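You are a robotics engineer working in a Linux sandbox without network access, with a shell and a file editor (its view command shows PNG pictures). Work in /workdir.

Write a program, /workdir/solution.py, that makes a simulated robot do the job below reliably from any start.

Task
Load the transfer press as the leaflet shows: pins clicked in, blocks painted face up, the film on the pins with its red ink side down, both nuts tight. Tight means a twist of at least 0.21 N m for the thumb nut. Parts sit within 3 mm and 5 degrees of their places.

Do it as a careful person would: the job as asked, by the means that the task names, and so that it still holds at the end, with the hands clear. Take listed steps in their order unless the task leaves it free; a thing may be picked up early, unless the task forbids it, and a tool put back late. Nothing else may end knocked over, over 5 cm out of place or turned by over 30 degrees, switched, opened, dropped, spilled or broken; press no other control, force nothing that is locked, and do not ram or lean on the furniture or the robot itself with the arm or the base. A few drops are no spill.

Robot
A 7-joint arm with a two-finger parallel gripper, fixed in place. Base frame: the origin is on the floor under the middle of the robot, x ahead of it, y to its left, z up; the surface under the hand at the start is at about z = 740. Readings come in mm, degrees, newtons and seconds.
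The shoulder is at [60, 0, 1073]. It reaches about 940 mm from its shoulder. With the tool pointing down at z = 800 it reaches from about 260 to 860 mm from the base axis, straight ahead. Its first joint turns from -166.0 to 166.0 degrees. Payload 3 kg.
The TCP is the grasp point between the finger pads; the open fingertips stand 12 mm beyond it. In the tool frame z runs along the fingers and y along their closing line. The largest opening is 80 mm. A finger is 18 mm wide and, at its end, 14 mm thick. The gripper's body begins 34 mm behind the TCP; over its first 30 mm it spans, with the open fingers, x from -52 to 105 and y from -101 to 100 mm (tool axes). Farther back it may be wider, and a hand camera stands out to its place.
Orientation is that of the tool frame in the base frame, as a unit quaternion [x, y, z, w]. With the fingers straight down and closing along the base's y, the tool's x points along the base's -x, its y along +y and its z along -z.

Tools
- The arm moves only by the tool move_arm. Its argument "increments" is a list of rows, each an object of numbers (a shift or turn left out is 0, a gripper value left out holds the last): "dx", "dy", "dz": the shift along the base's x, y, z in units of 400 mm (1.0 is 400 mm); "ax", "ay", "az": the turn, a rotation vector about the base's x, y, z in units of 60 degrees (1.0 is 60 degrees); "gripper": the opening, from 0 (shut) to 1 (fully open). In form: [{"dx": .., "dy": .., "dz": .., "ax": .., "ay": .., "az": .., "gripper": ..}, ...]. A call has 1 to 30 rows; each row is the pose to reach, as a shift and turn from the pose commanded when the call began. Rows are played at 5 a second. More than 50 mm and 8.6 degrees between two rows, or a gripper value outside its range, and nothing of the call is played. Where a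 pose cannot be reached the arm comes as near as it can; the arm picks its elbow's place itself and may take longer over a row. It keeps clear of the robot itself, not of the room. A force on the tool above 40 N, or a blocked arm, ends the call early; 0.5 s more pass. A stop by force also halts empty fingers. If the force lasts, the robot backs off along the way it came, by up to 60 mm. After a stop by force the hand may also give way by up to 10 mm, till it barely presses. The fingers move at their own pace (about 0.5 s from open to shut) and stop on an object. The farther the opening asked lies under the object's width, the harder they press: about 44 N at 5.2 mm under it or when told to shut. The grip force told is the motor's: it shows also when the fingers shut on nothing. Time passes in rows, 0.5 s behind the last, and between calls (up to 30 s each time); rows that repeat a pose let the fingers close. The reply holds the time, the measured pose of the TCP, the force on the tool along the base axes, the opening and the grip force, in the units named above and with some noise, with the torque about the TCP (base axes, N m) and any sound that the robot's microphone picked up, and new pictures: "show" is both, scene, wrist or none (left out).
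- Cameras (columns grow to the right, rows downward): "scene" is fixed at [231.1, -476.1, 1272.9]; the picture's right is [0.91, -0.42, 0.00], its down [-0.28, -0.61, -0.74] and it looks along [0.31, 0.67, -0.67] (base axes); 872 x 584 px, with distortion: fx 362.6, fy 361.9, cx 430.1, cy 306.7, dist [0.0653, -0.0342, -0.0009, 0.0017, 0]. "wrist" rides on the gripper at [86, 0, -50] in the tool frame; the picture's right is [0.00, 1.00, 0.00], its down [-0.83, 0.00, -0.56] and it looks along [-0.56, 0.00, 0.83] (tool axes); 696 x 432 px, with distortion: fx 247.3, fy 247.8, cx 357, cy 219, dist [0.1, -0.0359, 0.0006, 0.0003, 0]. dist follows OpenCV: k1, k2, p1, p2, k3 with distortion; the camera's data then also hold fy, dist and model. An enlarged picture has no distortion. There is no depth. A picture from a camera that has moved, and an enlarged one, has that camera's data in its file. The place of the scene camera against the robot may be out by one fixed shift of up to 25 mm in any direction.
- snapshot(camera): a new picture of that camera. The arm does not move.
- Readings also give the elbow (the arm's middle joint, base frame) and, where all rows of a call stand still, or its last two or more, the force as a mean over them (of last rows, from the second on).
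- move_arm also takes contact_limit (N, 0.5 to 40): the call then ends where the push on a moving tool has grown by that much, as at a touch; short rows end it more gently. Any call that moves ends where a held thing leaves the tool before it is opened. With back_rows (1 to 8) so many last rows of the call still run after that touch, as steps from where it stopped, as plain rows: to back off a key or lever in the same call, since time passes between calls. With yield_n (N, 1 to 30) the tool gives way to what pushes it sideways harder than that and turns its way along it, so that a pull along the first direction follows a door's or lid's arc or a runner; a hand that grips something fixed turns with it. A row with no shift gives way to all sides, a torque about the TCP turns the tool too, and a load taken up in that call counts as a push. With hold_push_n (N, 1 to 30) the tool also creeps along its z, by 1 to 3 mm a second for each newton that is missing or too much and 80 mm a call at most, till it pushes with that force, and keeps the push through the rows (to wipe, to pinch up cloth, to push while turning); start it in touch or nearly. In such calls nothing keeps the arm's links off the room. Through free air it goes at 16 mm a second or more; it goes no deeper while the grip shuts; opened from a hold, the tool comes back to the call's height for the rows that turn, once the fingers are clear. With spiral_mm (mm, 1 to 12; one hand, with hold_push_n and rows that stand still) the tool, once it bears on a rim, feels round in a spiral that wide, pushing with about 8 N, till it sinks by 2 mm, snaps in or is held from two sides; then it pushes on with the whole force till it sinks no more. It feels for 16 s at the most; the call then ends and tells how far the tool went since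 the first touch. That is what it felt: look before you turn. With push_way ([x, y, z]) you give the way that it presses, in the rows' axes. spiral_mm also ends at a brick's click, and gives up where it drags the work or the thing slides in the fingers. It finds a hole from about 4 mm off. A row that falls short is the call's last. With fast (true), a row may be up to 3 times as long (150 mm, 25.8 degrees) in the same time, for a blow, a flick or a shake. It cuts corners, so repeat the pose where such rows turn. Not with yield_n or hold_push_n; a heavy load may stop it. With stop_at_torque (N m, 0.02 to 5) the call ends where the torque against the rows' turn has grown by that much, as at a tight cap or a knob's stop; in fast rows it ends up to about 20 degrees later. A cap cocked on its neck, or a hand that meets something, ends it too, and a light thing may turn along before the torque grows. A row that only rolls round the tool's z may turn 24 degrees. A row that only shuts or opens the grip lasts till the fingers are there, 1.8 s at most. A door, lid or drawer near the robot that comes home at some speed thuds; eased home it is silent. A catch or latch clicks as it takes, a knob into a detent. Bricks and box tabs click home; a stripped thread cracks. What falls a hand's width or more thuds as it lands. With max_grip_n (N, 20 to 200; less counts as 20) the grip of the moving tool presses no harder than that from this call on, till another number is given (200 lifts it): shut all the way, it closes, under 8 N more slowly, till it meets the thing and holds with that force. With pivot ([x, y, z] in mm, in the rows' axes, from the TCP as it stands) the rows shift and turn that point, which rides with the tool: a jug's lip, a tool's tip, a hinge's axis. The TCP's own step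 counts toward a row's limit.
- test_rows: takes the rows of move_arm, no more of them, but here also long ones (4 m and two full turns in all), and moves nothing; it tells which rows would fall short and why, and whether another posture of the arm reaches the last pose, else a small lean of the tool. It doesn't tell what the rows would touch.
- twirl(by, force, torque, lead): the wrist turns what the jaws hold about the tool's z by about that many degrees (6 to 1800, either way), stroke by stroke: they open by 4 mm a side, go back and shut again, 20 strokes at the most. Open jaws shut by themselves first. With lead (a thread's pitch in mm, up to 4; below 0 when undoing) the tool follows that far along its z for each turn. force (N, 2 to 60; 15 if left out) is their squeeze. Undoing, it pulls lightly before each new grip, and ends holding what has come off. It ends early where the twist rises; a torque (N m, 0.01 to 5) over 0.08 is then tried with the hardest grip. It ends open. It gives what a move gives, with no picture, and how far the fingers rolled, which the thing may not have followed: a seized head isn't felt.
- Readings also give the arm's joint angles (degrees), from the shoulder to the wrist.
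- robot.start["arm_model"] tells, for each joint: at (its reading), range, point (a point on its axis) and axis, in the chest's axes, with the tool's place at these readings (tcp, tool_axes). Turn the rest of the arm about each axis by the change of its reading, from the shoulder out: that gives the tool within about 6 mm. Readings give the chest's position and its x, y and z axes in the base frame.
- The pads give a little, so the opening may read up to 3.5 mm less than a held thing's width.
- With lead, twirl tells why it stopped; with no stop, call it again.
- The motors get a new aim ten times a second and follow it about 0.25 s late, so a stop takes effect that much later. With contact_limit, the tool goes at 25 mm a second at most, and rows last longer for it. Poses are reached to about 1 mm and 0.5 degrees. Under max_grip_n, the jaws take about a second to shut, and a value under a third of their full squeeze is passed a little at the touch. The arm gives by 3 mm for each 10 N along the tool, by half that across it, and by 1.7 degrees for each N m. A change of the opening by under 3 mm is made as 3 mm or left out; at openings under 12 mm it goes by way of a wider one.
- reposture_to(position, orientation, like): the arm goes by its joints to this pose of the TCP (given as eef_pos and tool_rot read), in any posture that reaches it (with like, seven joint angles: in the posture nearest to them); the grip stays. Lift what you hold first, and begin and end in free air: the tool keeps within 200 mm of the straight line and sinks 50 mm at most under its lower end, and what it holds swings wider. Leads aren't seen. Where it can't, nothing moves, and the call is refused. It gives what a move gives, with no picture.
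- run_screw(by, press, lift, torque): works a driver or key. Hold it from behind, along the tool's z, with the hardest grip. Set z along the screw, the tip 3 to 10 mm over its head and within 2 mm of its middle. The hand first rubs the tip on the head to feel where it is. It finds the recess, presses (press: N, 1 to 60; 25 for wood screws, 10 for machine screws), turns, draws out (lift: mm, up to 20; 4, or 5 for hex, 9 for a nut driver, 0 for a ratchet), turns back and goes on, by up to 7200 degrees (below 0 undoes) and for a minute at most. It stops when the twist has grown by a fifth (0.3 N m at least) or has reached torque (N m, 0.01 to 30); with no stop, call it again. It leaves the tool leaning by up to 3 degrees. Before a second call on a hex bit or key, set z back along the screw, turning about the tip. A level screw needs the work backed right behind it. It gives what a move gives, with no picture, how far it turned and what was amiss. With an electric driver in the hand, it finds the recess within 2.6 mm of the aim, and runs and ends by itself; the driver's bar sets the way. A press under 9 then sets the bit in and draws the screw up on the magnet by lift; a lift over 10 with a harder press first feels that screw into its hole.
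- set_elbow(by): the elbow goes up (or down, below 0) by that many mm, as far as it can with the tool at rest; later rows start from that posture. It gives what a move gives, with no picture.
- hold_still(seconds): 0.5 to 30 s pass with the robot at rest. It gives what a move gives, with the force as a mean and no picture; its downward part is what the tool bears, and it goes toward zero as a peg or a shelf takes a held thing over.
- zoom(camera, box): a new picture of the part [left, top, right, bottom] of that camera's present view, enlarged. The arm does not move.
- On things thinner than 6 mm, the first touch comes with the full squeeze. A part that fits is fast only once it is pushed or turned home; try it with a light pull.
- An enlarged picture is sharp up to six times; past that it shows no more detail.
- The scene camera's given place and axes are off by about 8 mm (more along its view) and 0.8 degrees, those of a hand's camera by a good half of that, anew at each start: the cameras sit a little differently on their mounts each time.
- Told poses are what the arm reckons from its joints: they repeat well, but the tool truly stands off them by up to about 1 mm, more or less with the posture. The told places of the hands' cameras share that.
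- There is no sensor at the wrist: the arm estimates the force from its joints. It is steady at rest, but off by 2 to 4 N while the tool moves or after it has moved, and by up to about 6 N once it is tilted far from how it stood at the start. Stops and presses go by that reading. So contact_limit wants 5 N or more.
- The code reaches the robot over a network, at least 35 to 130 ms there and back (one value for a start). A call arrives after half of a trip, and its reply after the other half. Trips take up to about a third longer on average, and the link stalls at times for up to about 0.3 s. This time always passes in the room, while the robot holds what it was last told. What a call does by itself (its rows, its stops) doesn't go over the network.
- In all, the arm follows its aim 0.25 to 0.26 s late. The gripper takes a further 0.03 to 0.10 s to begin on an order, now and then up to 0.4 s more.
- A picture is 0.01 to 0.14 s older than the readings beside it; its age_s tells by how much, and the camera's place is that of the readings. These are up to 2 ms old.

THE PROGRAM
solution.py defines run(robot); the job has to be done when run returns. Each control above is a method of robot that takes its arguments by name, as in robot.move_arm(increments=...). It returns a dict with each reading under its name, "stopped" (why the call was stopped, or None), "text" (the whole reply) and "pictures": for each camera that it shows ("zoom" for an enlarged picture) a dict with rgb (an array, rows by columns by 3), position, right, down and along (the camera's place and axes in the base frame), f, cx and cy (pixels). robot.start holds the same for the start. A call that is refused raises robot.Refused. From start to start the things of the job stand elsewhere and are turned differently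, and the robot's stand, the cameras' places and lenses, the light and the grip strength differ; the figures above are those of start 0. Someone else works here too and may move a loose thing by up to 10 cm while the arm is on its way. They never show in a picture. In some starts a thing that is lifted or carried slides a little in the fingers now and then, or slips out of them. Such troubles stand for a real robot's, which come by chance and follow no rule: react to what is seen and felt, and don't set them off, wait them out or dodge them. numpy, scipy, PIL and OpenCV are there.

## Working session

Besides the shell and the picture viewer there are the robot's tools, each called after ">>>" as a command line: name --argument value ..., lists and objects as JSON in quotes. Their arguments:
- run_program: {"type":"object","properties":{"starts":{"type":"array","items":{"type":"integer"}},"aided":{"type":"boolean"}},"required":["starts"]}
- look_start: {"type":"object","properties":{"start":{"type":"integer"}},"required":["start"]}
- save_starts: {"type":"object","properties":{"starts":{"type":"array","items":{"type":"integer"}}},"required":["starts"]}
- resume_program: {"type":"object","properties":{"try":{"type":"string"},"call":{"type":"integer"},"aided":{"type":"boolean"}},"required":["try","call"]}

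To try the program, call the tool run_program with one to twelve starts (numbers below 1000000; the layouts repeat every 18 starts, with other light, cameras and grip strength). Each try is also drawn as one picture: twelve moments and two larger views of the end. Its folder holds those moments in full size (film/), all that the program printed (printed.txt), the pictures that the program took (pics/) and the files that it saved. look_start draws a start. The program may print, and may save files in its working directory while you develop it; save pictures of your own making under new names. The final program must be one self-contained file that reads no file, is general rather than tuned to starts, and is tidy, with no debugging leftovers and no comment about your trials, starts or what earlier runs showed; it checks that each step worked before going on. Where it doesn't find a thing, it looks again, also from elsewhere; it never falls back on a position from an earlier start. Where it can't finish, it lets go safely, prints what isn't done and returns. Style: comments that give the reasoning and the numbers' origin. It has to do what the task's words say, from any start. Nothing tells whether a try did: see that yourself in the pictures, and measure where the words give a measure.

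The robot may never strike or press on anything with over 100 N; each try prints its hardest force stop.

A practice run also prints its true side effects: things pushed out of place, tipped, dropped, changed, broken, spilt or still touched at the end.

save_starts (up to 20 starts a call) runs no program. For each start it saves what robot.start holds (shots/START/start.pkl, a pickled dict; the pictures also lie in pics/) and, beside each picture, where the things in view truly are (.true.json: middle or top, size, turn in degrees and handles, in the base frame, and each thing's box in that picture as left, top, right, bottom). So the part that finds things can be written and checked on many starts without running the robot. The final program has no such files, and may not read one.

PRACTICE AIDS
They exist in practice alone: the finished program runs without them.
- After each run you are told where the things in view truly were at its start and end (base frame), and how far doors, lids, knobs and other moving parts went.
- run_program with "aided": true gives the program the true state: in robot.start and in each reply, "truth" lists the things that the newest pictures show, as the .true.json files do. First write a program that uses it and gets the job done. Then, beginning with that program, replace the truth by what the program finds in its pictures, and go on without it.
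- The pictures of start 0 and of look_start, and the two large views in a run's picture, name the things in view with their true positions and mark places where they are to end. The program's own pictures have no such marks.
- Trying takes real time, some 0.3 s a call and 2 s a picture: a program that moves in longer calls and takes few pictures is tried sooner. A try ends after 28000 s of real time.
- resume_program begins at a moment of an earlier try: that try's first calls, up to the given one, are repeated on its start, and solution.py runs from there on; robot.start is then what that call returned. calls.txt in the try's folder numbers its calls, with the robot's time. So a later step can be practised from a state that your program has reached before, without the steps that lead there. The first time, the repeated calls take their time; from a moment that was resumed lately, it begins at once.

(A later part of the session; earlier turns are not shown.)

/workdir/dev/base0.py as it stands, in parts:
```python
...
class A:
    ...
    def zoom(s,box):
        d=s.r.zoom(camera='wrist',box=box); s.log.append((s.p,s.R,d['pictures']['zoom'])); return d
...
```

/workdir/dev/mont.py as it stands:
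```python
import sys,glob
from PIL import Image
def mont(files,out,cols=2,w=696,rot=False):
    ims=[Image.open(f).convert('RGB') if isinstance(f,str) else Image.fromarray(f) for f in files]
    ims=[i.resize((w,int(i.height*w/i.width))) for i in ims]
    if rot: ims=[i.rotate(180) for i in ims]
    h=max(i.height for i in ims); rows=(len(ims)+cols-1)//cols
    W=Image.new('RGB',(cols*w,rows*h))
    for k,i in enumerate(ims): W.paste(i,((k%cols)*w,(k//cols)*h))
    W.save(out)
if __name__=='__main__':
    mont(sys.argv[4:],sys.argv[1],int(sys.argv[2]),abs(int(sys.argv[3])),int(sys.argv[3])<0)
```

View /tmp/a.png

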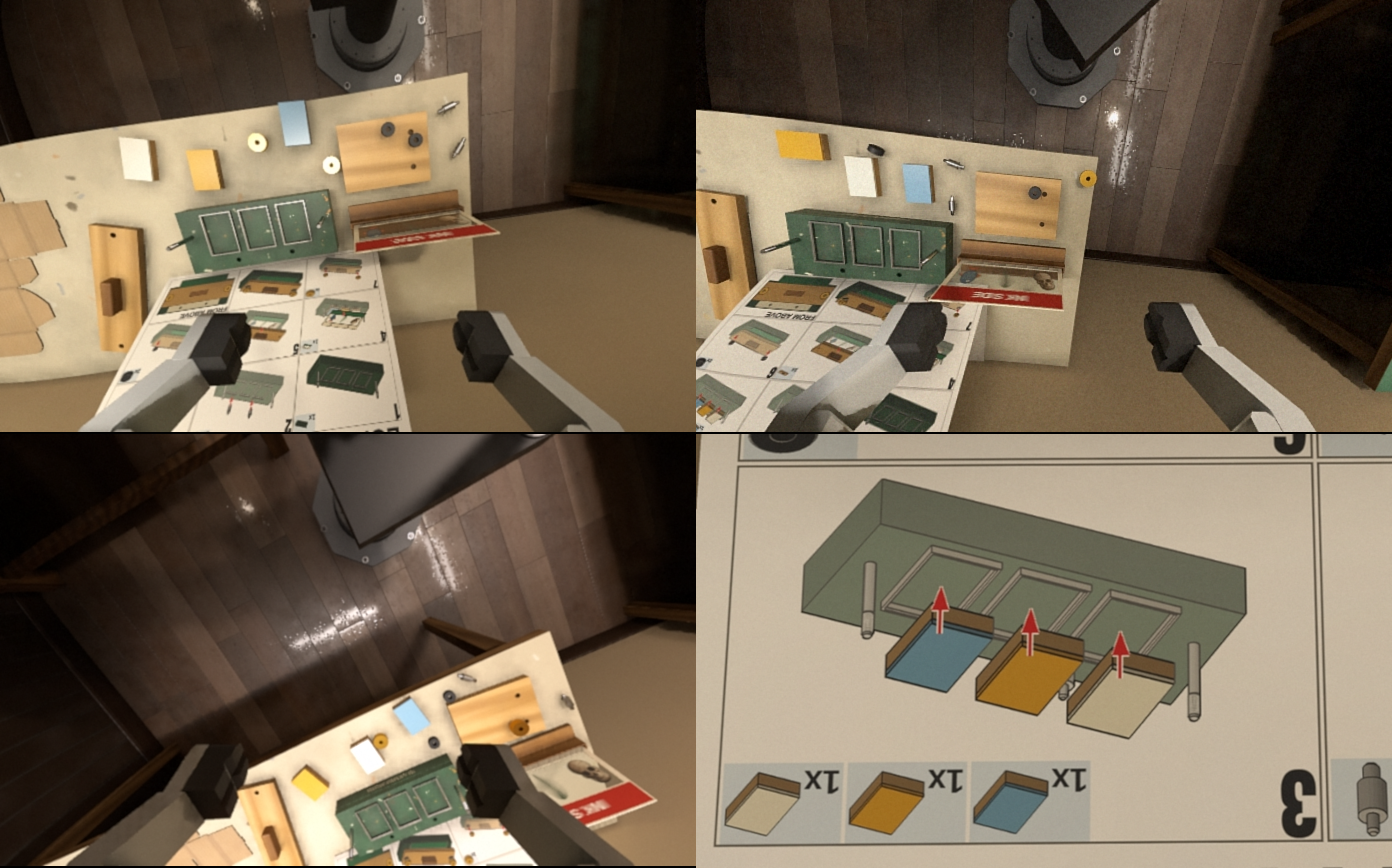

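```bash
mkdir -p /workdir/src; cd /workdir; cat > src/10_geometry.py <<'EOF'
import itertools

import cv2
import numpy as np
from scipy.spatial.transform import Rotation

# ---------------------------------------------------------------------------------------------
# Poses are 4 x 4 matrices. Lengths are in mm and angles in degrees throughout.
# ---------------------------------------------------------------------------------------------

X, Y, Z = np.eye(3)


def pose(rot=np.eye(3), at=(0, 0, 0)):
    out = np.eye(4)
    out[:3, :3], out[:3, 3] = rot, at
    return out


def shift(x=0.0, y=0.0, z=0.0):
    return pose(at=(x, y, z))


def turn(axis, angle):
    return pose(cv2.Rodrigues(np.radians(angle) * np.asarray(axis, float))[0])


def twist(v):
    """The pose of three shifts and a rotation vector."""
    return pose(cv2.Rodrigues(np.radians(np.asarray(v[3:], float)))[0], v[:3])


def untwist(t):
    return np.r_[t[:3, 3], Rotation.from_matrix(t[:3, :3]).as_rotvec(degrees=True)]


def inv(t):
    return pose(t[:3, :3].T, -t[:3, :3].T @ t[:3, 3])


def apply(t, points):
    return np.asarray(points, float) @ t[:3, :3].T + t[:3, 3]


def unit(v):
    v = np.asarray(v, float)
    return v / np.maximum(np.linalg.norm(v, axis=-1, keepdims=True), 1e-9)


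def angle_between(a, b):
    return np.degrees(np.arccos(np.clip(unit(a) @ unit(b), -1, 1)))


def heading(v):
    return np.degrees(np.arctan2(v[1], v[0]))


def distance(a, b):
    return np.linalg.norm(a[:3, 3] - b[:3, 3])


def about(point, motion):
    """The turn `motion`, made about `point` instead of the origin."""
    return shift(*point) @ motion @ shift(*-np.asarray(point, float))


def swing(a, b):
    """The smallest turn that takes direction a to direction b."""
    axis = np.cross(a, b)
    if np.linalg.norm(axis) < 1e-6:
        axis = np.cross(a, (0.6, 0.8, 0.01))
    return turn(unit(axis), angle_between(a, b))


def between(a, b, part):
    """The pose `part` of the way from a to b: a straight line and a turn about one axis."""
    spin = Rotation.from_matrix(b[:3, :3] @ a[:3, :3].T).as_rotvec(degrees=True)
    return pose(twist(np.r_[0, 0, 0, spin * part])[:3, :3] @ a[:3, :3],
                a[:3, 3] + part * (b[:3, 3] - a[:3, 3]))


def steps_between(a, b, mm, degrees):
    gap = untwist(inv(a) @ b)
    return max(1, int(np.ceil(max(np.linalg.norm(gap[:3]) / mm, np.linalg.norm(gap[3:]) / degrees))))


class Solids:
    """Boxes and cylinders (round about their own z), each a pose and three half sizes."""

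    def __init__(self, items=()):
        items = list(items)
        self.poses = np.array([i[0] for i in items], float).reshape(-1, 4, 4)
        self.halves = np.array([i[1] for i in items], float).reshape(-1, 3)
        self.round = np.array([i[2] for i in items], bool)

    def __iter__(self):
        return zip(self.poses, self.halves, self.round)

    def __add__(self, other):
        return Solids([*self, *other])

    def moved(self, t):
        return Solids(zip(t @ self.poses, self.halves, self.round))

    def extent(self, axes):
        """How far each solid reaches from its middle along the given axes (solid, axis, 3)."""
        local = np.abs(axes @ self.poses[:, :3, :3]) * self.halves[:, None]
        across = np.where(self.round[:, None], np.hypot(local[..., 0], local[..., 1]),
                          local[..., 0] + local[..., 1])
        return across + local[..., 2]

    def gaps(self, other):
        """Clearance from each of these solids to the nearest of `other`, by separating axes.

        It is never more than the true distance, and below zero where two solids overlap."""
        mine, theirs = len(self.round), len(other.round)
        a = np.broadcast_to(self.poses[:, None, :3, :3].swapaxes(2, 3), (mine, theirs, 3, 3))
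        b = np.broadcast_to(other.poses[None, :, :3, :3].swapaxes(2, 3), (mine, theirs, 3, 3))
        offset = other.poses[None, :, :3, 3] - self.poses[:, None, :3, 3]
        crossed = np.cross(a[:, :, :, None], b[:, :, None]).reshape(mine, theirs, 9, 3)
        radial = [offset - (offset * m[:, :, 2]).sum(-1, keepdims=True) * m[:, :, 2] for m in (a, b)]
        axes = unit(np.concatenate([a, b, crossed, np.stack(radial, 2)], 2))
        gap = np.abs((axes * offset[:, :, None]).sum(-1))
        gap -= self.extent(axes.reshape(mine, -1, 3)).reshape(gap.shape)
        gap -= other.extent(axes.swapaxes(0, 1).reshape(theirs, -1, 3)).reshape(theirs, mine, -1).swapaxes(0, 1)
        gap[np.linalg.norm(axes, axis=-1) < 0.5] = -1e3
        return gap.max(2).min(1)

    def hide(self, points, eye, shrink=0.15):
        """Which points are hidden from the eye. Solids shrink a little to spare their own edges."""
        hidden = np.zeros(len(points), bool)
        for t, half, is_round in self:
            start = apply(inv(t), points)
            ray = apply(inv(t), eye) - start
            ray[np.abs(ray) < 1e-9] = 1e-9
            half = half - shrink
            first, second = (-half - start) / ray, (half - start) / ray
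            enter = np.maximum(np.minimum(first, second).max(1), 0)
            leave = np.minimum(np.maximum(first, second).min(1), 1)
            if is_round:
                speed = (ray[:, :2] ** 2).sum(1)
                nearest = -(start[:, :2] * ray[:, :2]).sum(1) / speed
                inside = nearest ** 2 - ((start[:, :2] ** 2).sum(1) - half[0] ** 2) / speed
                chord = np.sqrt(np.maximum(inside, 0))
                enter, leave = np.maximum(enter, nearest - chord), np.minimum(leave, nearest + chord)
            hidden |= leave > enter
        return hidden


def box(x, y, z):
    """A box from its three ranges."""
    ranges = np.sort(np.array([x, y, z], float), axis=1)
    return shift(*ranges.mean(1)), (ranges[:, 1] - ranges[:, 0]) / 2, False


def rod(radius, z, x=0.0, y=0.0):
    return shift(x, y, np.mean(z)), np.array([radius, radius, abs(z[1] - z[0]) / 2]), True


def line(a, b, spacing):
    """Samples along an edge, as rows of a point and the edge's direction there."""
    a, b = np.array(a, float), np.array(b, float)
    count = max(2, int(np.linalg.norm(b - a) / spacing))
    parts = (np.arange(count)[:, None] + 0.5) / count
    return np.c_[a + parts * (b - a), np.tile(unit(b - a), (count, 1))]


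def rectangle(x, y, z, spacing):
    corners = [(x[0], y[0], z), (x[1], y[0], z), (x[1], y[1], z), (x[0], y[1], z)]
    return np.vstack([line(corners[i - 1], corners[i], spacing) for i in range(4)])


def cage(x, y, z, spacing):
    """The twelve edges of a box."""
    posts = [line((i, j, z[0]), (i, j, z[1]), spacing) for i in x for j in y]
    return np.vstack([rectangle(x, y, z[0], spacing), rectangle(x, y, z[1], spacing), *posts])


def ring(radius, z, count, x=0.0, y=0.0):
    a = np.linspace(0, 2 * np.pi, count, endpoint=False)
    c, s = np.cos(a), np.sin(a)
    return np.c_[x + radius * c, y + radius * s, z + 0 * a, -s, c, 0 * a]


class Shape:
    """A rigid thing: its solids, its sharp edges, and the rods whose flanks show as outlines."""

    def __init__(self, solids, edges=(), flanks=(), spacing=1.0):
        self.solids = Solids(solids)
        self.edges = np.vstack(edges) if len(edges) else np.zeros((0, 6))
        self.flanks, self.spacing = flanks, spacing

    def outline(self, at, eye, blockers=Solids()):
        """The edge samples that the eye sees of this thing at pose `at`, in the thing's frame."""
        local_eye = apply(inv(at), eye)
        rows = [self.edges]
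        for t, half, _ in self.flanks:
            towards = local_eye - t[:3, 3]
            spread = np.degrees(np.arccos(min(1.0, half[0] / max(np.hypot(*towards[:2]), 1e-6))))
            for side in (-1, 1):
                foot = t[:3, 3] + half[0] * turn(Z, heading(towards) + side * spread)[:3, 0]
                rows.append(line(foot - half[2] * Z, foot + half[2] * Z, self.spacing))
        rows = np.vstack(rows)
        rows = rows[~self.solids.hide(rows[:, :3], local_eye)]
        return rows[~blockers.hide(apply(at, rows[:, :3]), eye)]
EOF
cat > src/20_vision.py <<'EOF'


# ---------------------------------------------------------------------------------------------
# Seeing. Things are found by matching the edges of their models, which no light changes;
# colour only says where to look and which thing it is.
# ---------------------------------------------------------------------------------------------

def sample(image, uv):
    flat = np.asarray(uv, np.float32).reshape(-1, uv.shape[-2] if uv.ndim > 2 else 1, 2)
    out = cv2.remap(image, flat, None, cv2.INTER_LINEAR, borderMode=cv2.BORDER_REPLICATE)
    return out.reshape(uv.shape[:-1] + image.shape[2:])


class View:
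    """A picture with its camera. `correction` takes the told camera pose to the true one."""

    def __init__(self, picture, correction=np.eye(4), blockers=Solids()):
        axes = np.c_[picture["right"], picture["down"], picture["along"]]
        self.told = pose(Rotation.from_matrix(axes).as_matrix(), picture["position"])
        self.camera = self.told @ correction
        self.focal = np.array([picture["f"], picture.get("fy", picture["f"])])
        self.centre = np.array([picture["cx"], picture["cy"]]) - 0.5
        self.dist = np.asarray(picture.get("dist", np.zeros(5)), float)
        self.image = cv2.GaussianBlur(np.asarray(picture["rgb"], np.float32), (0, 0), 0.8)
        self.size = np.array(self.image.shape[1::-1])
        self.blockers = blockers

    @property
    def eye(self):
        return self.camera[:3, 3]

    def pixels(self, local):
        """Pixels of points in the camera's frame; far outside the picture if they are behind it."""
        x, y = np.moveaxis(local[..., :2] / np.maximum(local[..., 2:], 1e-3), -1, 0)
        k1, k2, p1, p2, _ = self.dist
        # The lens polynomial folds back beyond the picture's corners, so it is held there.
        r2 = np.minimum(x * x + y * y, 2.6)
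        gain = 1 + k1 * r2 + k2 * r2 * r2
        bent = np.stack([x * gain + 2 * p1 * x * y + p2 * (r2 + 2 * x * x),
                         y * gain + 2 * p2 * x * y + p1 * (r2 + 2 * y * y)], -1)
        return np.clip(bent * self.focal + self.centre, -1e4, 1e4)

    def project(self, points):
        return self.pixels(apply(inv(self.camera), points))

    def inside(self, uv, margin=2):
        return ((uv >= margin) & (uv <= self.size - 1 - margin)).all(-1)

    def sees(self, points):
        return self.inside(self.project(points)) & ~self.blockers.hide(points, self.eye)

    def colours(self, points):
        points = np.asarray(points, float)
        return sample(self.image, self.project(points[self.sees(points)])[:, None])[:, 0]

    def scale(self, point):
        """Pixels per mm at a point."""
        return self.focal[0] / max(apply(inv(self.camera), point)[2], 1.0)

    def plan(self, frame, half, mm):
        """The picture laid onto the x-y plane of `frame`, +-half wide, and where it is valid."""
        xs, ys = (np.arange(-int(h / mm), int(h / mm) + 1) * mm for h in half)
        grid = np.stack([*np.meshgrid(xs, ys), np.zeros((len(ys), len(xs)))], -1)
        uv = self.project(apply(frame, grid))
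        coarser = self.scale(frame[:3, 3]) * mm
        image = cv2.GaussianBlur(self.image, (0, 0), min(coarser, 8) / 2.5) if coarser > 1.5 else self.image
        return sample(image, uv), self.inside(uv)


# A step in colour of a twentieth of the brightness per pixel counts as half an edge.
HALF_EDGE = 0.05
DIRECTIONS = 12


def edge_maps(image, valid):
    """For each direction, how clearly an edge with that normal passes by each pixel (0 to 1)."""
    dx, dy = (cv2.Sobel(image, cv2.CV_32F, *order, scale=1 / 8) for order in ((1, 0), (0, 1)))
    xx, xy, yy = (dx * dx).mean(2), (dx * dy).mean(2), (dy * dy).mean(2)
    level = cv2.GaussianBlur(image.mean(2), (0, 0), 2) + 25
    valid = cv2.erode(valid.astype(np.uint8), np.ones((3, 3), np.uint8))
    maps = []
    for a in np.arange(DIRECTIONS) * np.pi / DIRECTIONS:
        across = np.cos(a) ** 2 * xx + np.sin(2 * a) * xy + np.sin(a) ** 2 * yy
        along = np.maximum(xx + yy - across, 0)
        step = np.maximum(np.sqrt(np.maximum(across, 0)) - 1.5 * np.sqrt(along), 0) / level
        maps.append(cv2.GaussianBlur((valid * step / (step + HALF_EDGE)).astype(np.float32), (0, 0), 0.7))
    return maps


def search(view, shape, guesses, reach, mm, keep=3, blockers=Solids()):
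    """Slide each guessed pose over +-reach, level, and return those that match edges best."""
    middle = np.mean([g[:3, 3] for g in guesses], 0)
    outlines = []
    for guess in guesses:
        rows = shape.outline(guess, view.eye, blockers)
        rows = rows[::max(1, len(rows) // 120)]
        outlines.append([apply(guess, rows[:, :3]), apply(guess, rows[:, :3] + 0.2 * rows[:, 3:])])
    middle[2] = np.median(np.concatenate([o[0][:, 2] for o in outlines]))

    def flat(points):
        rays = points - view.eye
        return ((view.eye + rays * ((middle[2] - view.eye[2]) / rays[:, 2:]))[:, :2] - middle[:2]) / mm

    outlines = [[flat(p) for p in o] for o in outlines]
    span = int(reach / mm)
    half = span + int(min(max(np.abs(o[0]).max(initial=0) for o in outlines), 400)) + 2
    maps = edge_maps(*view.plan(shift(*middle), (half * mm + 1e-6,) * 2, mm))
    found = []
    for guess, (points, ahead) in zip(guesses, outlines):
        normals = np.arctan2(*(ahead - points).T[::-1]) + np.pi / 2
        bins = np.round(normals / np.pi * DIRECTIONS).astype(int) % DIRECTIONS
        total = np.zeros((2 * span + 1,) * 2, np.float32)
        for (u, v), k in zip(np.round(points).astype(int) + half - span, bins):
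            if 0 <= min(u, v) and max(u, v) <= 2 * (half - span):
                total += maps[k][v:v + 2 * span + 1, u:u + 2 * span + 1]
        _, best, _, (u, v) = cv2.minMaxLoc(total)
        found.append((best / max(len(points), 1), shift((u - span) * mm, (v - span) * mm) @ guess))
    return [f[1] for f in sorted(found, key=lambda f: -f[0])[:keep]]


def seek_edges(view, points, tangents, reach):
    """Look across each model edge, +-reach pixels, for the picture's edge.

    Returns the pixel found, the edge's normal there, and how clear the edge is (0 to 1)."""
    uv = view.project(points)
    along = unit(view.project(points + 0.2 * tangents) - uv)
    normal = along[:, ::-1] * (1, -1)
    offsets = np.arange(-np.ceil(reach) - 2, np.ceil(reach) + 2.1, 0.5)
    strips = [sample(view.image, (uv + side * along)[:, None] + offsets[:, None] * normal[:, None])
              for side in (-2, 0, 2)]
    profile = sum(strips) / 3
    level = cv2.blur(profile.mean(2), (9, 1))[:, 2:-2] + 25
    step = np.sqrt(((profile[:, 4:] - profile[:, :-4]) ** 2).mean(2)) / 2
    sideways = np.sqrt(((strips[2] - strips[0])[:, 2:-2] ** 2).mean(2)) / 4
    offsets = offsets[2:-2]
    clear = np.maximum(step - sideways, 0) / level
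    clear = clear / (clear + HALF_EDGE / 2)
    peak = (step[:, 1:-1] >= step[:, :-2]) & (step[:, 1:-1] > step[:, 2:])
    merit = clear[:, 1:-1] * peak * np.exp(-(offsets[1:-1] / reach) ** 2)
    rows, k = np.arange(len(uv)), merit.argmax(1) + 1
    before, top, after = step[rows, k - 1], step[rows, k], step[rows, k + 1]
    offset = offsets[k] + 0.25 * np.clip((after - before) / np.maximum(2 * top - before - after, 1e-6), -1, 1)
    return uv + offset[:, None] * normal, normal, clear[rows, k] * (merit.max(1) > 0)


def visible_edges(view, shape, at, blockers):
    rows = shape.outline(at, view.eye, blockers + view.blockers)
    return rows[view.inside(view.project(apply(at, rows[:, :3])), 4)]


def adjust(views, shape, model, freedom, reach, blockers=Solids(), rounds=7):
    """Find the parameters that lay a shape's edges onto those in the pictures.

    model(x) gives the thing's pose and each view's camera pose. `freedom` is how far each
    parameter may be expected to stray from zero; `reach` is the first search width in mm.
    Returns the parameters and their standard errors."""
    freedom = np.asarray(freedom, float)
    free = np.flatnonzero(freedom)
    x, error = np.zeros(len(freedom)), freedom.copy()
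    for k in range(rounds):
        at, cameras = model(x)
        matches = []
        for i, (view, camera) in enumerate(zip(views, cameras)):
            view.camera = camera
            rows = visible_edges(view, shape, at, blockers)
            if len(rows):
                width = np.clip(reach * view.scale(at[:3, 3]) * 0.6 ** k, 1.5, 40)
                found = seek_edges(view, apply(at, rows[:, :3]), rows[:, 3:] @ at[:3, :3].T, width)
                matches.append((i, rows[:, :3], *found, np.full(len(rows), width)))
        if not matches:
            break

        def misses(values):
            at, cameras = model(values)
            return np.concatenate([((views[i].pixels(apply(inv(cameras[i]) @ at, points)) - uv) * normal).sum(1)
                                   for i, points, uv, normal, _, _ in matches])

        clear, width = (np.concatenate([m[j] for m in matches]) for j in (4, 5))
        miss = misses(x)
        slopes = np.stack([(misses(x + 0.01 * np.eye(len(x))[j]) - miss) / 0.01 for j in free], 1)
        move = np.zeros(len(free))
        for tighten in (0.7, 0.5, 0.35):
            # Neighbouring samples share their errors, so each is trusted to two pixels only.
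            weight = clear ** 2 / (1 + ((miss + slopes @ move) / (tighten * width)) ** 2) ** 2 / 4
            normal_matrix = slopes.T @ (slopes * weight[:, None]) + np.diag(freedom[free] ** -2)
            move = -np.linalg.solve(normal_matrix, slopes.T @ (weight * miss) + x[free] / freedom[free] ** 2)
        x[free] += move
        error[free] = np.sqrt(np.diag(np.linalg.inv(normal_matrix)))
    for view, camera in zip(views, model(x)[1]):
        view.camera = camera
    return x, error


def support(views, shape, at, blockers=Solids()):
    """The share of a thing's visible edges that the pictures bear out, within 1.5 pixels."""
    marks = []
    for view in views:
        rows = visible_edges(view, shape, at, blockers)
        if len(rows):
            points = apply(at, rows[:, :3])
            uv, _, clear = seek_edges(view, points, rows[:, 3:] @ at[:3, :3].T, 2.0)
            miss = np.linalg.norm(uv - view.project(points), axis=1)
            marks.append(np.clip(2 * clear - 0.3, 0, 1) * np.exp(-(miss / 1.5) ** 4))
    marks = np.concatenate(marks) if marks else np.zeros(0)
    # A handful of samples proves nothing, hence the extra count below the line.
    return marks.sum() / (len(marks) + 5)


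def fit(views, shape, guess, freedom, reach=2.0, blockers=Solids(), axes=None):
    """Refine a pose; returns it with its support. `freedom` is given in `axes` (default: level)."""
    frame = pose(np.eye(3) if axes is None else axes[:3, :3], guess[:3, 3])
    cameras = [view.camera for view in views]

    def model(x):
        return frame @ twist(x) @ inv(frame) @ guess, cameras

    at = model(adjust(views, shape, model, freedom, reach, blockers)[0])[0]
    return at, support(views, shape, at, blockers)
EOF
cat > dev/load.py <<'EOF'
import glob,sys,json,pickle
import numpy as np, cv2
from PIL import Image
np.set_printoptions(precision=2,suppress=True,linewidth=200)
sys.path.insert(0,'/workdir/dev')
from mont import mont
for _f in sorted(glob.glob('/workdir/src/*.py')): exec(compile(open(_f).read(),_f,'exec'))
def loadpic(f):
    d=json.load(open(f[:-4]+'.json')); d['rgb']=np.array(Image.open(f).convert('RGB')); return d
def draw(view,items,up=1,gamma=.7):
    im=(255*(np.clip(view.image,0,255)/255)**gamma).astype('u1'); im=cv2.resize(im,None,fx=up,fy=up,interpolation=cv2.INTER_CUBIC)
    for it in items:
        shape,at=it[:2]; col=it[2] if len(it)>2 else (255,0,255)
        rows=visible_edges(view,shape,at,it[3] if len(it)>3 else Solids())
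        for u,v in view.project(apply(at,rows[:,:3])):
            cv2.circle(im,(int(((u+.5)*up-.5)*16),int(((v+.5)*up-.5)*16)),14,col,-1,cv2.LINE_AA,4)
    return im
EOF
cat > /tmp/m1.py <<'EOF'
exec(open('/workdir/dev/load.py').read())
fs=['runs/003_start0/pics/%s_zoom.png'%k for k in('005','010','015','019')]+sorted(glob.glob('runs/004_start0/pics/*zoom.png'))[6:10]
V=[View(loadpic(f)) for f in fs]
P=shift(569,257,740)@turn(Z,-45)
def press(g):
    H,fx,fy,fz,px,py,hx,hy,hr,sx,sy,sz,ix,iy,iz,mx,my,sr,tr=g
    sol=[box((-135,135),(-59,59),(0,H))]; ed=[rectangle((-135,135),(-59,59),H,4)]; fl=[]
    for x in(-px,0,px):
        ed+=[rectangle((x-fx,x+fx),(py-fy,py+fy),fz,3)]
        for s in(-1,1): sol+=[box((x+s*fx,x+s*mx),(py-fy,py+fy),(H,fz)),box((x-fx,x+fx),(py+s*fy,py+s*my),(H,fz))]
    for s in(-1,1):
        ed+=[ring(hr,H,24,s*hx,hy),ring(tr,sz,16,s*sx,sy)]; sol+=[rod(sr,(H,sz-2),s*sx,sy)]; fl+=[rod(sr,(H+10,sz-18),s*sx,sy)]
    return Shape(sol,ed,fl,3)
g=[36,26,38.5,42,62,-10,47,48,4.3,118,-10,98,23,35.5,40,24.5,37,4,3]
S=press(g)
ims=[]
for v in V:
    c=search(v,S,[P@turn(Z,a) for a in(-1,0,1)],12,.7)[0]
    at,sc=fit([v],S,c,[5,5,5,1,1,1],2)
    print(untwist(inv(P)@at),sc); ims.append(draw(v,[(S,at)]))
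mont([ims[i] for i in(0,3,4,5,6,7)],'/tmp/a.png',2,696)
EOF
python3 /tmp/m1.py
```

```text
[-1.64  2.78  1.19  0.02 -0.23 -0.78] 0.40290322746299617
[-1.86  5.41  3.09  0.54  0.04  0.07] 0.4305955324319719
[-6.12  1.93  3.74  0.26 -0.15  0.  ] 0.4495057453372447
[ 2.31  4.16 -1.67 -0.31 -0.26  0.08] 0.42864775144748285
[-2.59  7.02  1.32  0.13  0.21  0.12] 0.5687845495130642
[ 4.01 10.04 -2.08  0.82 -0.12 -0.04] 0.4373605183025339
[-2.28  5.01  0.65  0.6  -0.05 -0.81] 0.44027897227506885
[-5.63  1.1   1.06  0.03 -0.06  1.13] 0.33922674863406516
```

View /tmp/a.png

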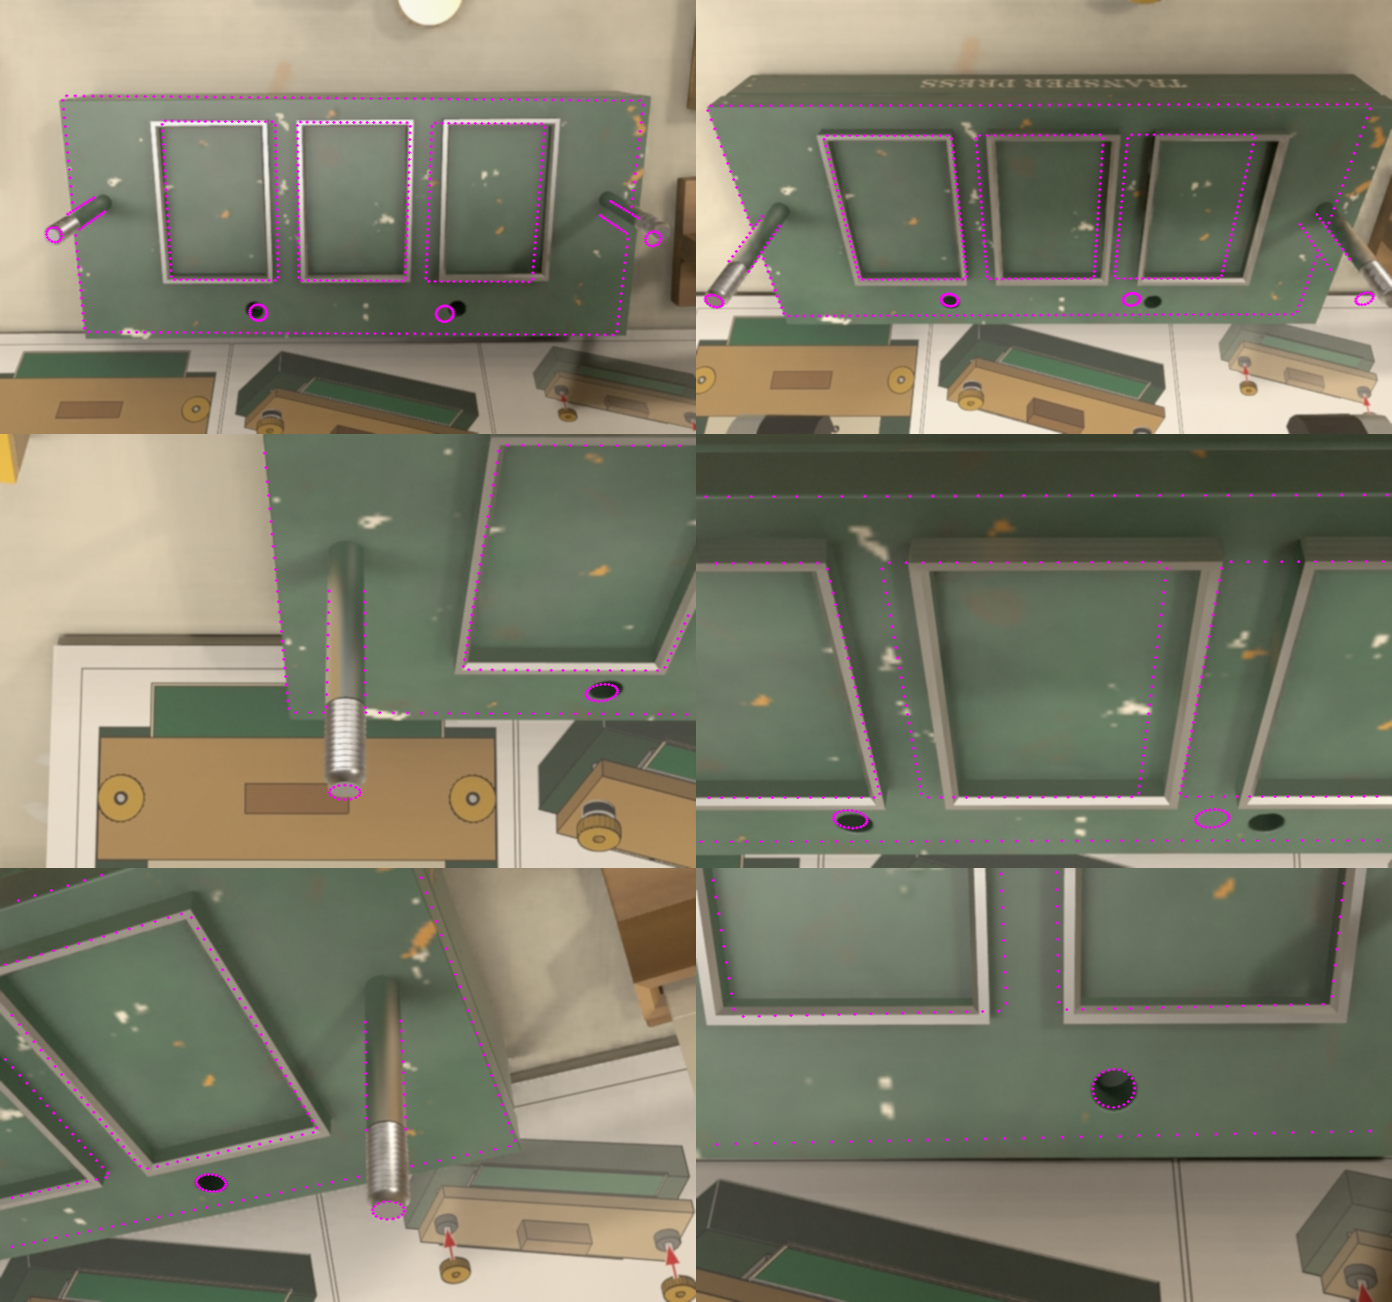

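```bash
cd /workdir; cat > dev/geofit.py <<'EOF'
def geofit(V,build,g,gfree,at0,free,Efree,E0=np.eye(4),widths=(12,8,6,4,3,2,2,2),perview=0,blockers=None,names=None):
    """build(g)->Shape whose sample count does not change for small g steps"""
    g=np.array(g,float); gfree=np.array(gfree,float); ng=len(g); n=ng+12+6*len(V)
    fr=np.r_[gfree,free,Efree,np.tile(np.array([1,1,1,.1,.1,.1])*perview,len(V))]; idx=np.flatnonzero(fr); x=np.zeros(n)
    def cams(x): return [v.told@E0@twist(x[ng+6:ng+12])@twist(x[ng+12+6*i:ng+18+6*i]) for i,v in enumerate(V)]
    for w in widths:
        at=at0@twist(x[ng:ng+6]); S=build(g+x[:ng]); M=[]
        def allrows(S,at,eye):
            hide=S.solids; S.solids=Solids(); r=S.outline(at,eye); S.solids=hide; return r
        for v,c in zip(V,cams(x)):
            v.camera=c; r=allrows(S,at,v.eye); ok=~S.solids.hide(r[:,:3],apply(inv(at),v.eye))&v.inside(v.project(apply(at,r[:,:3])),4)&~v.blockers.hide(apply(at,r[:,:3]),v.eye)
            M.append((ok,*seek_edges(v,apply(at,r[ok,:3]),r[ok,3:]@at[:3,:3].T,w)))
        def res(x):
            at=at0@twist(x[ng:ng+6]); S=build(g+x[:ng])
            return np.concatenate([((v.pixels(apply(inv(c)@at,allrows(S,at,c[:3,3])[m[0],:3]))-m[1])*m[2]).sum(1) for v,c,m in zip(V,cams(x),M)])
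        r=res(x); J=np.stack([(res(x+1e-4*np.eye(n)[j])-r)/1e-4 for j in idx],1); cl=np.concatenate([m[3] for m in M]); d=np.zeros(len(idx))
        for t in(.7,.5,.35,.35):
            W=cl**2/(1+((r+J@d)/(t*w))**2)**2; N=J.T@(J*W[:,None])+np.diag(fr[idx]**-2.)
            d=-np.linalg.solve(N,J.T@(W*r)+x[idx]/fr[idx]**2)
        x[idx]+=d
    for v,c in zip(V,cams(x)): v.camera=c
    print('med res',np.median(abs(r[cl>.5])))
    print(dict(zip(names.split(',') if names else range(ng),(g+x[:ng]).round(2).tolist()))); print('pose',x[ng:ng+6],'E',x[ng+6:ng+12])
    if perview: print(x[ng+12:].reshape(-1,6))
    return g+x[:ng],at0@twist(x[ng:ng+6]),E0@twist(x[ng+6:ng+12])
EOF
cat > /tmp/m1.py <<'EOF'
exec(open('/workdir/dev/load.py').read()); exec(open('/workdir/dev/geofit.py').read())
fs=['runs/003_start0/pics/%s_zoom.png'%k for k in('005','010','015','019')]+sorted(glob.glob('runs/004_start0/pics/*zoom.png'))[6:10]
V=[View(loadpic(f)) for f in fs]
P=shift(569,257,740)@turn(Z,-45)
names='H,fx,fy,fz,px,py,hx,hy,hr,sx,sy,sz,ix,iy,iz,mx,my,sr,tr,W,D'
def press(g):
    H,fx,fy,fz,px,py,hx,hy,hr,sx,sy,sz,ix,iy,iz,mx,my,sr,tr,W,D=g
    sol=[box((-W,W),(-D,D),(0,H))]; ed=[rectangle((-W,W),(-D,D),H,4.1)]; fl=[]
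    for x in(-px,0,px):
        ed+=[rectangle((x-fx,x+fx),(py-fy,py+fy),fz,3.1),rectangle((x-ix,x+ix),(py-iy,py+iy),iz,3.1)]
        for s in(-1,1): sol+=[box((x+s*fx,x+s*mx),(py-fy,py+fy),(H,fz)),box((x-fx,x+fx),(py+s*fy,py+s*my),(H,fz))]
    for s in(-1,1):
        ed+=[ring(hr,H,24,s*hx,hy),ring(tr,sz,16,s*sx,sy)]; sol+=[rod(sr,(H,sz-2),s*sx,sy)]; fl+=[rod(sr,(46,80),s*sx,sy)]
    return Shape(sol,ed,fl,3.1)
g=np.array([36,26,38.5,42,65,-10,50,48,4.5,120,-10,98,23,35.5,40,24.5,37,4,3,135,59])
S=press(g)
for v in V:
    c=search(v,S,[P@turn(Z,a) for a in(-1,0,1)],12,.7)[0]
    at,sc=fit([v],S,c,[5,5,5,1,1,1],2)
    print(untwist(inv(P)@at),sc, untwist(inv(v.told)@P@inv(at)@v.told))
gf=np.ones(len(g)); gf[[0,15,16]]=0; gf[19]=.001
g1,at,E=geofit(V[:4],press,g,gf,P,[3,3,3,.01,.01,1],[5,5,5,.5,.5,.5],names=names,widths=(12,10,8,6,4,3,2,2))
g1,at,E=geofit(V,press,g1,gf,at,[3,3,3,.01,.01,1],[5,5,5,.5,.5,.5],E,names=names,perview=.5)
print(untwist(E),untwist(inv(P)@at))
mont([draw(V[i],[(press(g1),at)]) for i in(0,4,5,7)],'/tmp/a.png',2,696)
EOF
python3 /tmp/m1.py
```

```text
[-4.6   2.14  0.32  0.31  0.37  0.15] 0.5446796637459881 [-2.06 -0.14 -0.2   0.31 -0.4   0.05]
[-1.79  2.87  1.83 -0.14  0.09  0.08] 0.6259727596257568 [-2.72 -3.26  0.98 -0.17 -0.04  0.07]
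[-4.42  1.65  1.1   0.56  0.12 -0.73] 0.5203613102915758 [-5.77 -0.27 -0.31  0.54  0.46 -0.6 ]
[-1.6   4.93 -1.84  0.3   0.16  0.23] 0.4712181033589477 [-0.35 -1.57 -4.22  0.3  -0.26  0.1 ]
[-2.73 11.73 -0.74  0.48 -0.64 -0.48] 0.3686252397926331 [-6.34 -4.62 -7.96  0.48  0.76  0.23]
[-1.84  6.44  0.23 -0.07  0.01  0.16] 0.42957975024699846 [-1.37 -4.68 -4.75 -0.07 -0.12  0.09]
[-1.38 10.37  0.14  1.73  0.38  0.85] 0.5028194595383892 [ 1.56  1.09 -4.19  1.5  -1.26 -0.16]
[-3.03  2.45  3.54  0.09 -0.05  0.06] 0.4914295419819648 [-3.19 -3.31  2.28  0.09  0.02  0.08]
med res 0.15283374488332918
{'H': 36.0, 'fx': 24.38, 'fy': 36.91, 'fz': 41.69, 'px': 64.3, 'py': -11.47, 'hx': 50.07, 'hy': 45.38, 'hr': 4.24, 'sx': 119.14, 'sy': -9.92, 'sz': 94.85, 'ix': 24.38, 'iy': 36.91, 'iz': 41.68, 'mx': 24.5, 'my': 37.0, 'sr': 3.87, 'tr': 2.88, 'W': 135.0, 'D': 60.41}
pose [-0.28 -1.32  3.21  0.   -0.    0.06] E [-3.   -4.18  2.79 -0.18 -0.01  0.02]
med res 0.18857169151306655
{'H': 36.0, 'fx': 24.5, 'fy': 37.02, 'fz': 40.67, 'px': 64.67, 'py': -11.25, 'hx': 50.08, 'hy': 45.19, 'hr': 4.29, 'sx': 119.23, 'sy': -10.1, 'sz': 94.26, 'ix': 24.5, 'iy': 37.02, 'iz': 40.67, 'mx': 24.5, 'my': 37.0, 'sr': 3.9, 'tr': 2.97, 'W': 135.0, 'D': 60.39}
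pose [ 0.01  0.22  0.95 -0.   -0.   -0.14] E [ 0.14 -0.62 -0.61 -0.25 -0.04  0.13]
[[ 0.2  -0.18  0.03  0.03  0.01 -0.  ]
 [ 0.24 -0.23 -0.02  0.02 -0.01  0.03]
 [-0.26 -0.29 -0.04  0.02  0.03 -0.04]
 [ 0.08  0.11 -0.24  0.03 -0.02  0.01]
 [-0.03 -0.01  0.07  0.02 -0.01  0.  ]
 [ 0.03 -0.43  0.04 -0.12 -0.01 -0.01]
 [-0.58  0.41 -0.31  0.02  0.01  0.01]
 [ 0.32  0.61  0.47 -0.03 -0.    0.01]]
[-2.86 -4.8   2.18 -0.42 -0.05  0.15] [-0.28 -1.09  4.16 -0.   -0.   -0.08]
```

View /tmp/a.png

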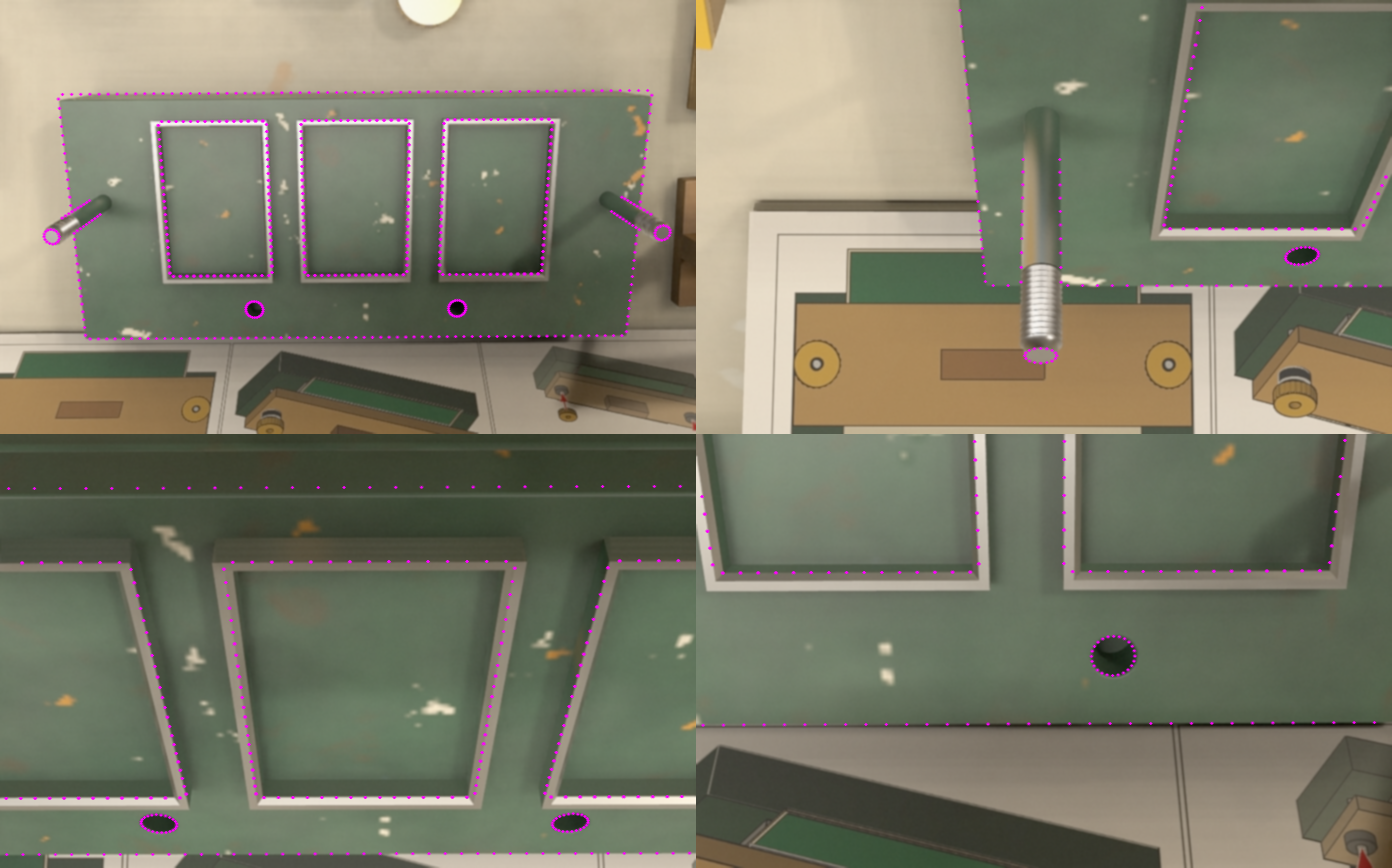

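```bash
cd /workdir; python3 - <<'EOF'
s=open('/tmp/m1.py').read()
s=s[:s.index('g=np.array([36')]+'''
g=np.array([40,26.3,38.8,46,65,-9,50,47,4.3,119,-9,98,23.2,35.7,44,24.5,37,4,3,135,59])
E=twist([-2.86,-4.8,2.18,-0.42,-0.05,0.15]); at=P@twist([-.28,-2.4,0,0,0,-.08])
gf=np.ones(len(g))*.3; gf[[0,15,16]]=0; gf[19]=.001
g1,at,E=geofit(V,press,g,gf,at,[3,3,3,.01,.01,1],[5,5,5,.5,.5,.5],E,names=names,perview=.3,widths=(4,3,3,2,2,2))
print(untwist(E),untwist(inv(P)@at))
mont([draw(V[i],[(press(g1),at)]) for i in(0,4,5,7)],'/tmp/a.png',2,696)
'''
open('/tmp/m1.py','w').write(s)
EOF
python3 /tmp/m1.py
```

```text
med res 0.17561511695404647
{'H': 40.0, 'fx': 26.2, 'fy': 38.68, 'fz': 46.24, 'px': 66.0, 'py': -9.72, 'hx': 50.02, 'hy': 45.34, 'hr': 4.29, 'sx': 119.08, 'sy': -9.7, 'sz': 98.64, 'ix': 23.34, 'iy': 36.04, 'iz': 44.3, 'mx': 24.5, 'my': 37.0, 'sr': 3.88, 'tr': 2.96, 'W': 135.0, 'D': 60.37}
pose [-0.05  1.16  0.19  0.   -0.    0.13] E [-0.02  2.03 -0.    0.41  0.03 -0.11]
[[ 0.16 -0.06  0.01 -0.    0.01  0.  ]
 [-0.03  0.07 -0.11 -0.01  0.   -0.01]
 [-0.05  0.09 -0.07 -0.01  0.   -0.  ]
 [ 0.01 -0.01 -0.08  0.   -0.    0.01]
 [ 0.   -0.1   0.07  0.   -0.    0.  ]
 [-0.03 -0.04 -0.08  0.01 -0.    0.  ]
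 [-0.16  0.06  0.1  -0.01 -0.01  0.  ]
 [ 0.1  -0.01  0.16  0.01  0.   -0.  ]]
[-2.88 -2.77  2.16 -0.01 -0.02  0.04] [-0.33 -1.24  0.19  0.   -0.    0.05]
```

View /tmp/a.png

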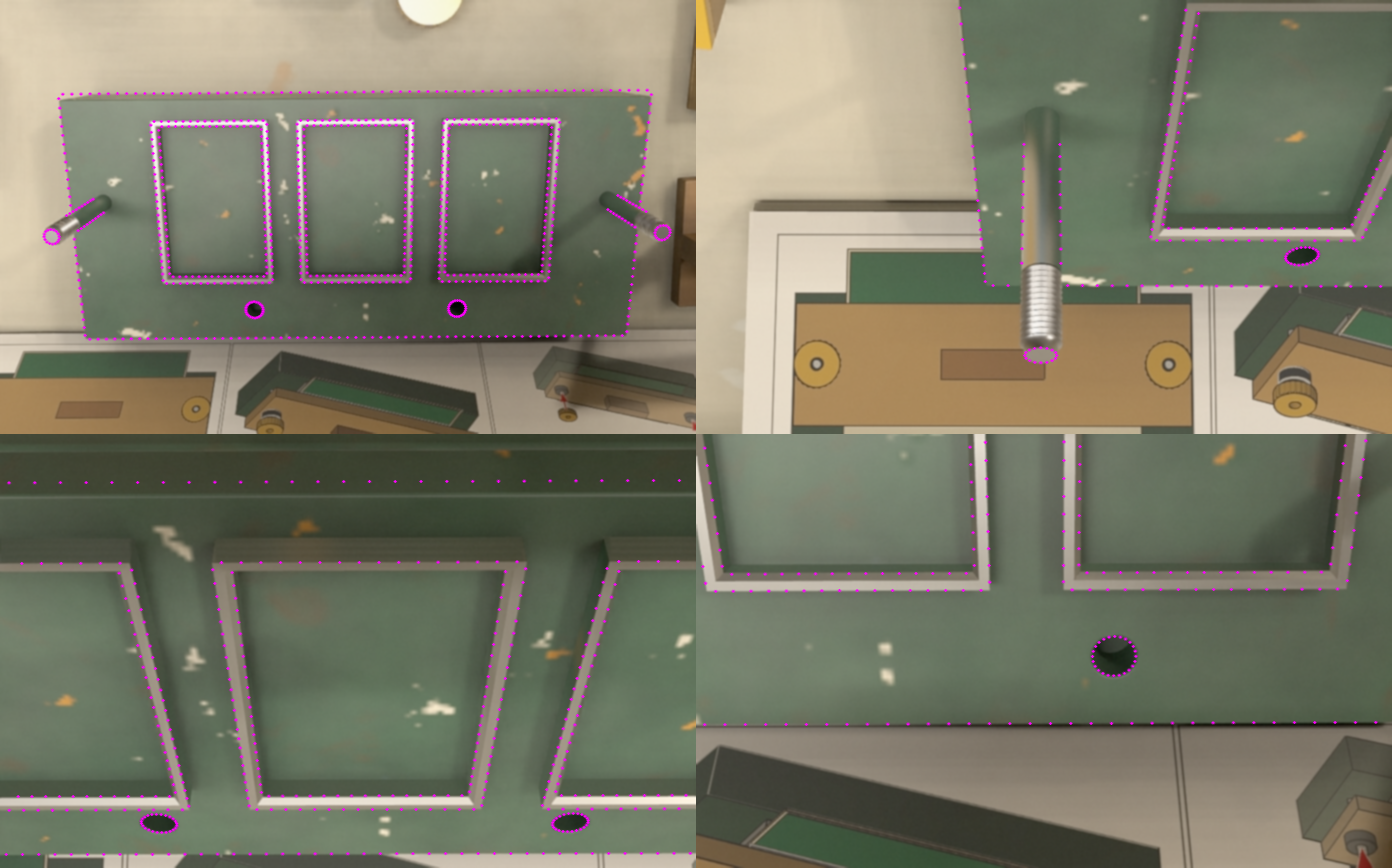

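```bash
cd /workdir; cat > /tmp/m2.py <<'EOF'
exec(open('/workdir/dev/load.py').read())
L=pickle.load(open('runs/003_start0/log.pkl','rb'))+pickle.load(open('runs/004_start0/log.pkl','rb'))
M=np.array([untwist(inv(pose(R,p))@View(c).told) for p,R,c in L]); print(M.mean(0).round(3).tolist(),M.std(0)); print(twist(M.mean(0)).round(4).tolist())
# pixel convention: snapshot vs zoom
for a,b in(('004_wrist','005_zoom'),('018_wrist','019_zoom'),('032_wrist','033_zoom')):
    A,B=[View(loadpic(f'runs/003_start0/pics/{k}.png')) for k in(a,b)]
    fr=A.camera@shift(0,0,250); h=B.size[1]/2.4/B.focal[0]*250
    ia,ib=[v.plan(fr,(h,h),.5)[0].mean(2) for v in(A,B)]
    w=np.eye(2,3,dtype='f4'); cv2.findTransformECC(ia,ib,w,cv2.MOTION_AFFINE); print(w.round(4).tolist(),'centre shift px',(w@[ia.shape[1]/2,ia.shape[0]/2,1]-ia.shape[0]/2)*.5)
# robot base plate outline and leaflet from scene picture
v=View(loadpic('shots/4/pics/000_scene.png')); im,_=v.plan(shift(0,0,740),(400,400),2); im=(255*(im/255)**.5).astype('u1')[::-1].copy()
for k in range(0,401,50): im[k,:]=im[:,k]=(0,255,0)
v=View(loadpic('runs/003_start0/pics/024_zoom.png'),twist([-2.88,-2.77,2.16,0,0,0])); P=shift(569,257,740)@turn(Z,-45)
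ims=[im]
for a in(62,66):
    i2=v.plan(P@shift(0,72,4)@turn(X,a)@shift(0,140,0),(240,170),1)[0].astype('u1')[::-1].copy(); i2[:,[30,450]]=(255,0,0); i2[[310]]=(255,0,0); ims.append(i2)
mont(ims,'/tmp/a.png',3,460)
EOF
python3 /tmp/m2.py
```

```text
[86.149, -0.164, -50.656, -26.821, -26.811, 87.063] [0.17 0.14 0.19 0.05 0.06 0.04]
[[0.0001, -0.8267, -0.5626, 86.1488], [1.0, 0.0001, 0.0001, -0.164], [-0.0001, -0.5626, 0.8267, -50.6562], [0.0, 0.0, 0.0, 1.0]]
[[0.9994000196456909, -0.00019999999494757503, 0.03240000084042549], [0.0017999999690800905, 1.0003999471664429, -0.2207999974489212]] centre shift px [-0.03  0.04]
[[1.0008000135421753, -9.999999747378752e-05, 0.09430000185966492], [0.00039999998989515007, 1.0024000406265259, -0.6830000281333923]] centre shift px [ 0.1  -0.11]
[[1.000599980354309, -0.0027000000700354576, 0.3531999886035919], [-0.04520000144839287, 0.9883000254631042, 3.8801000118255615]] centre shift px [0.11 0.02]
```

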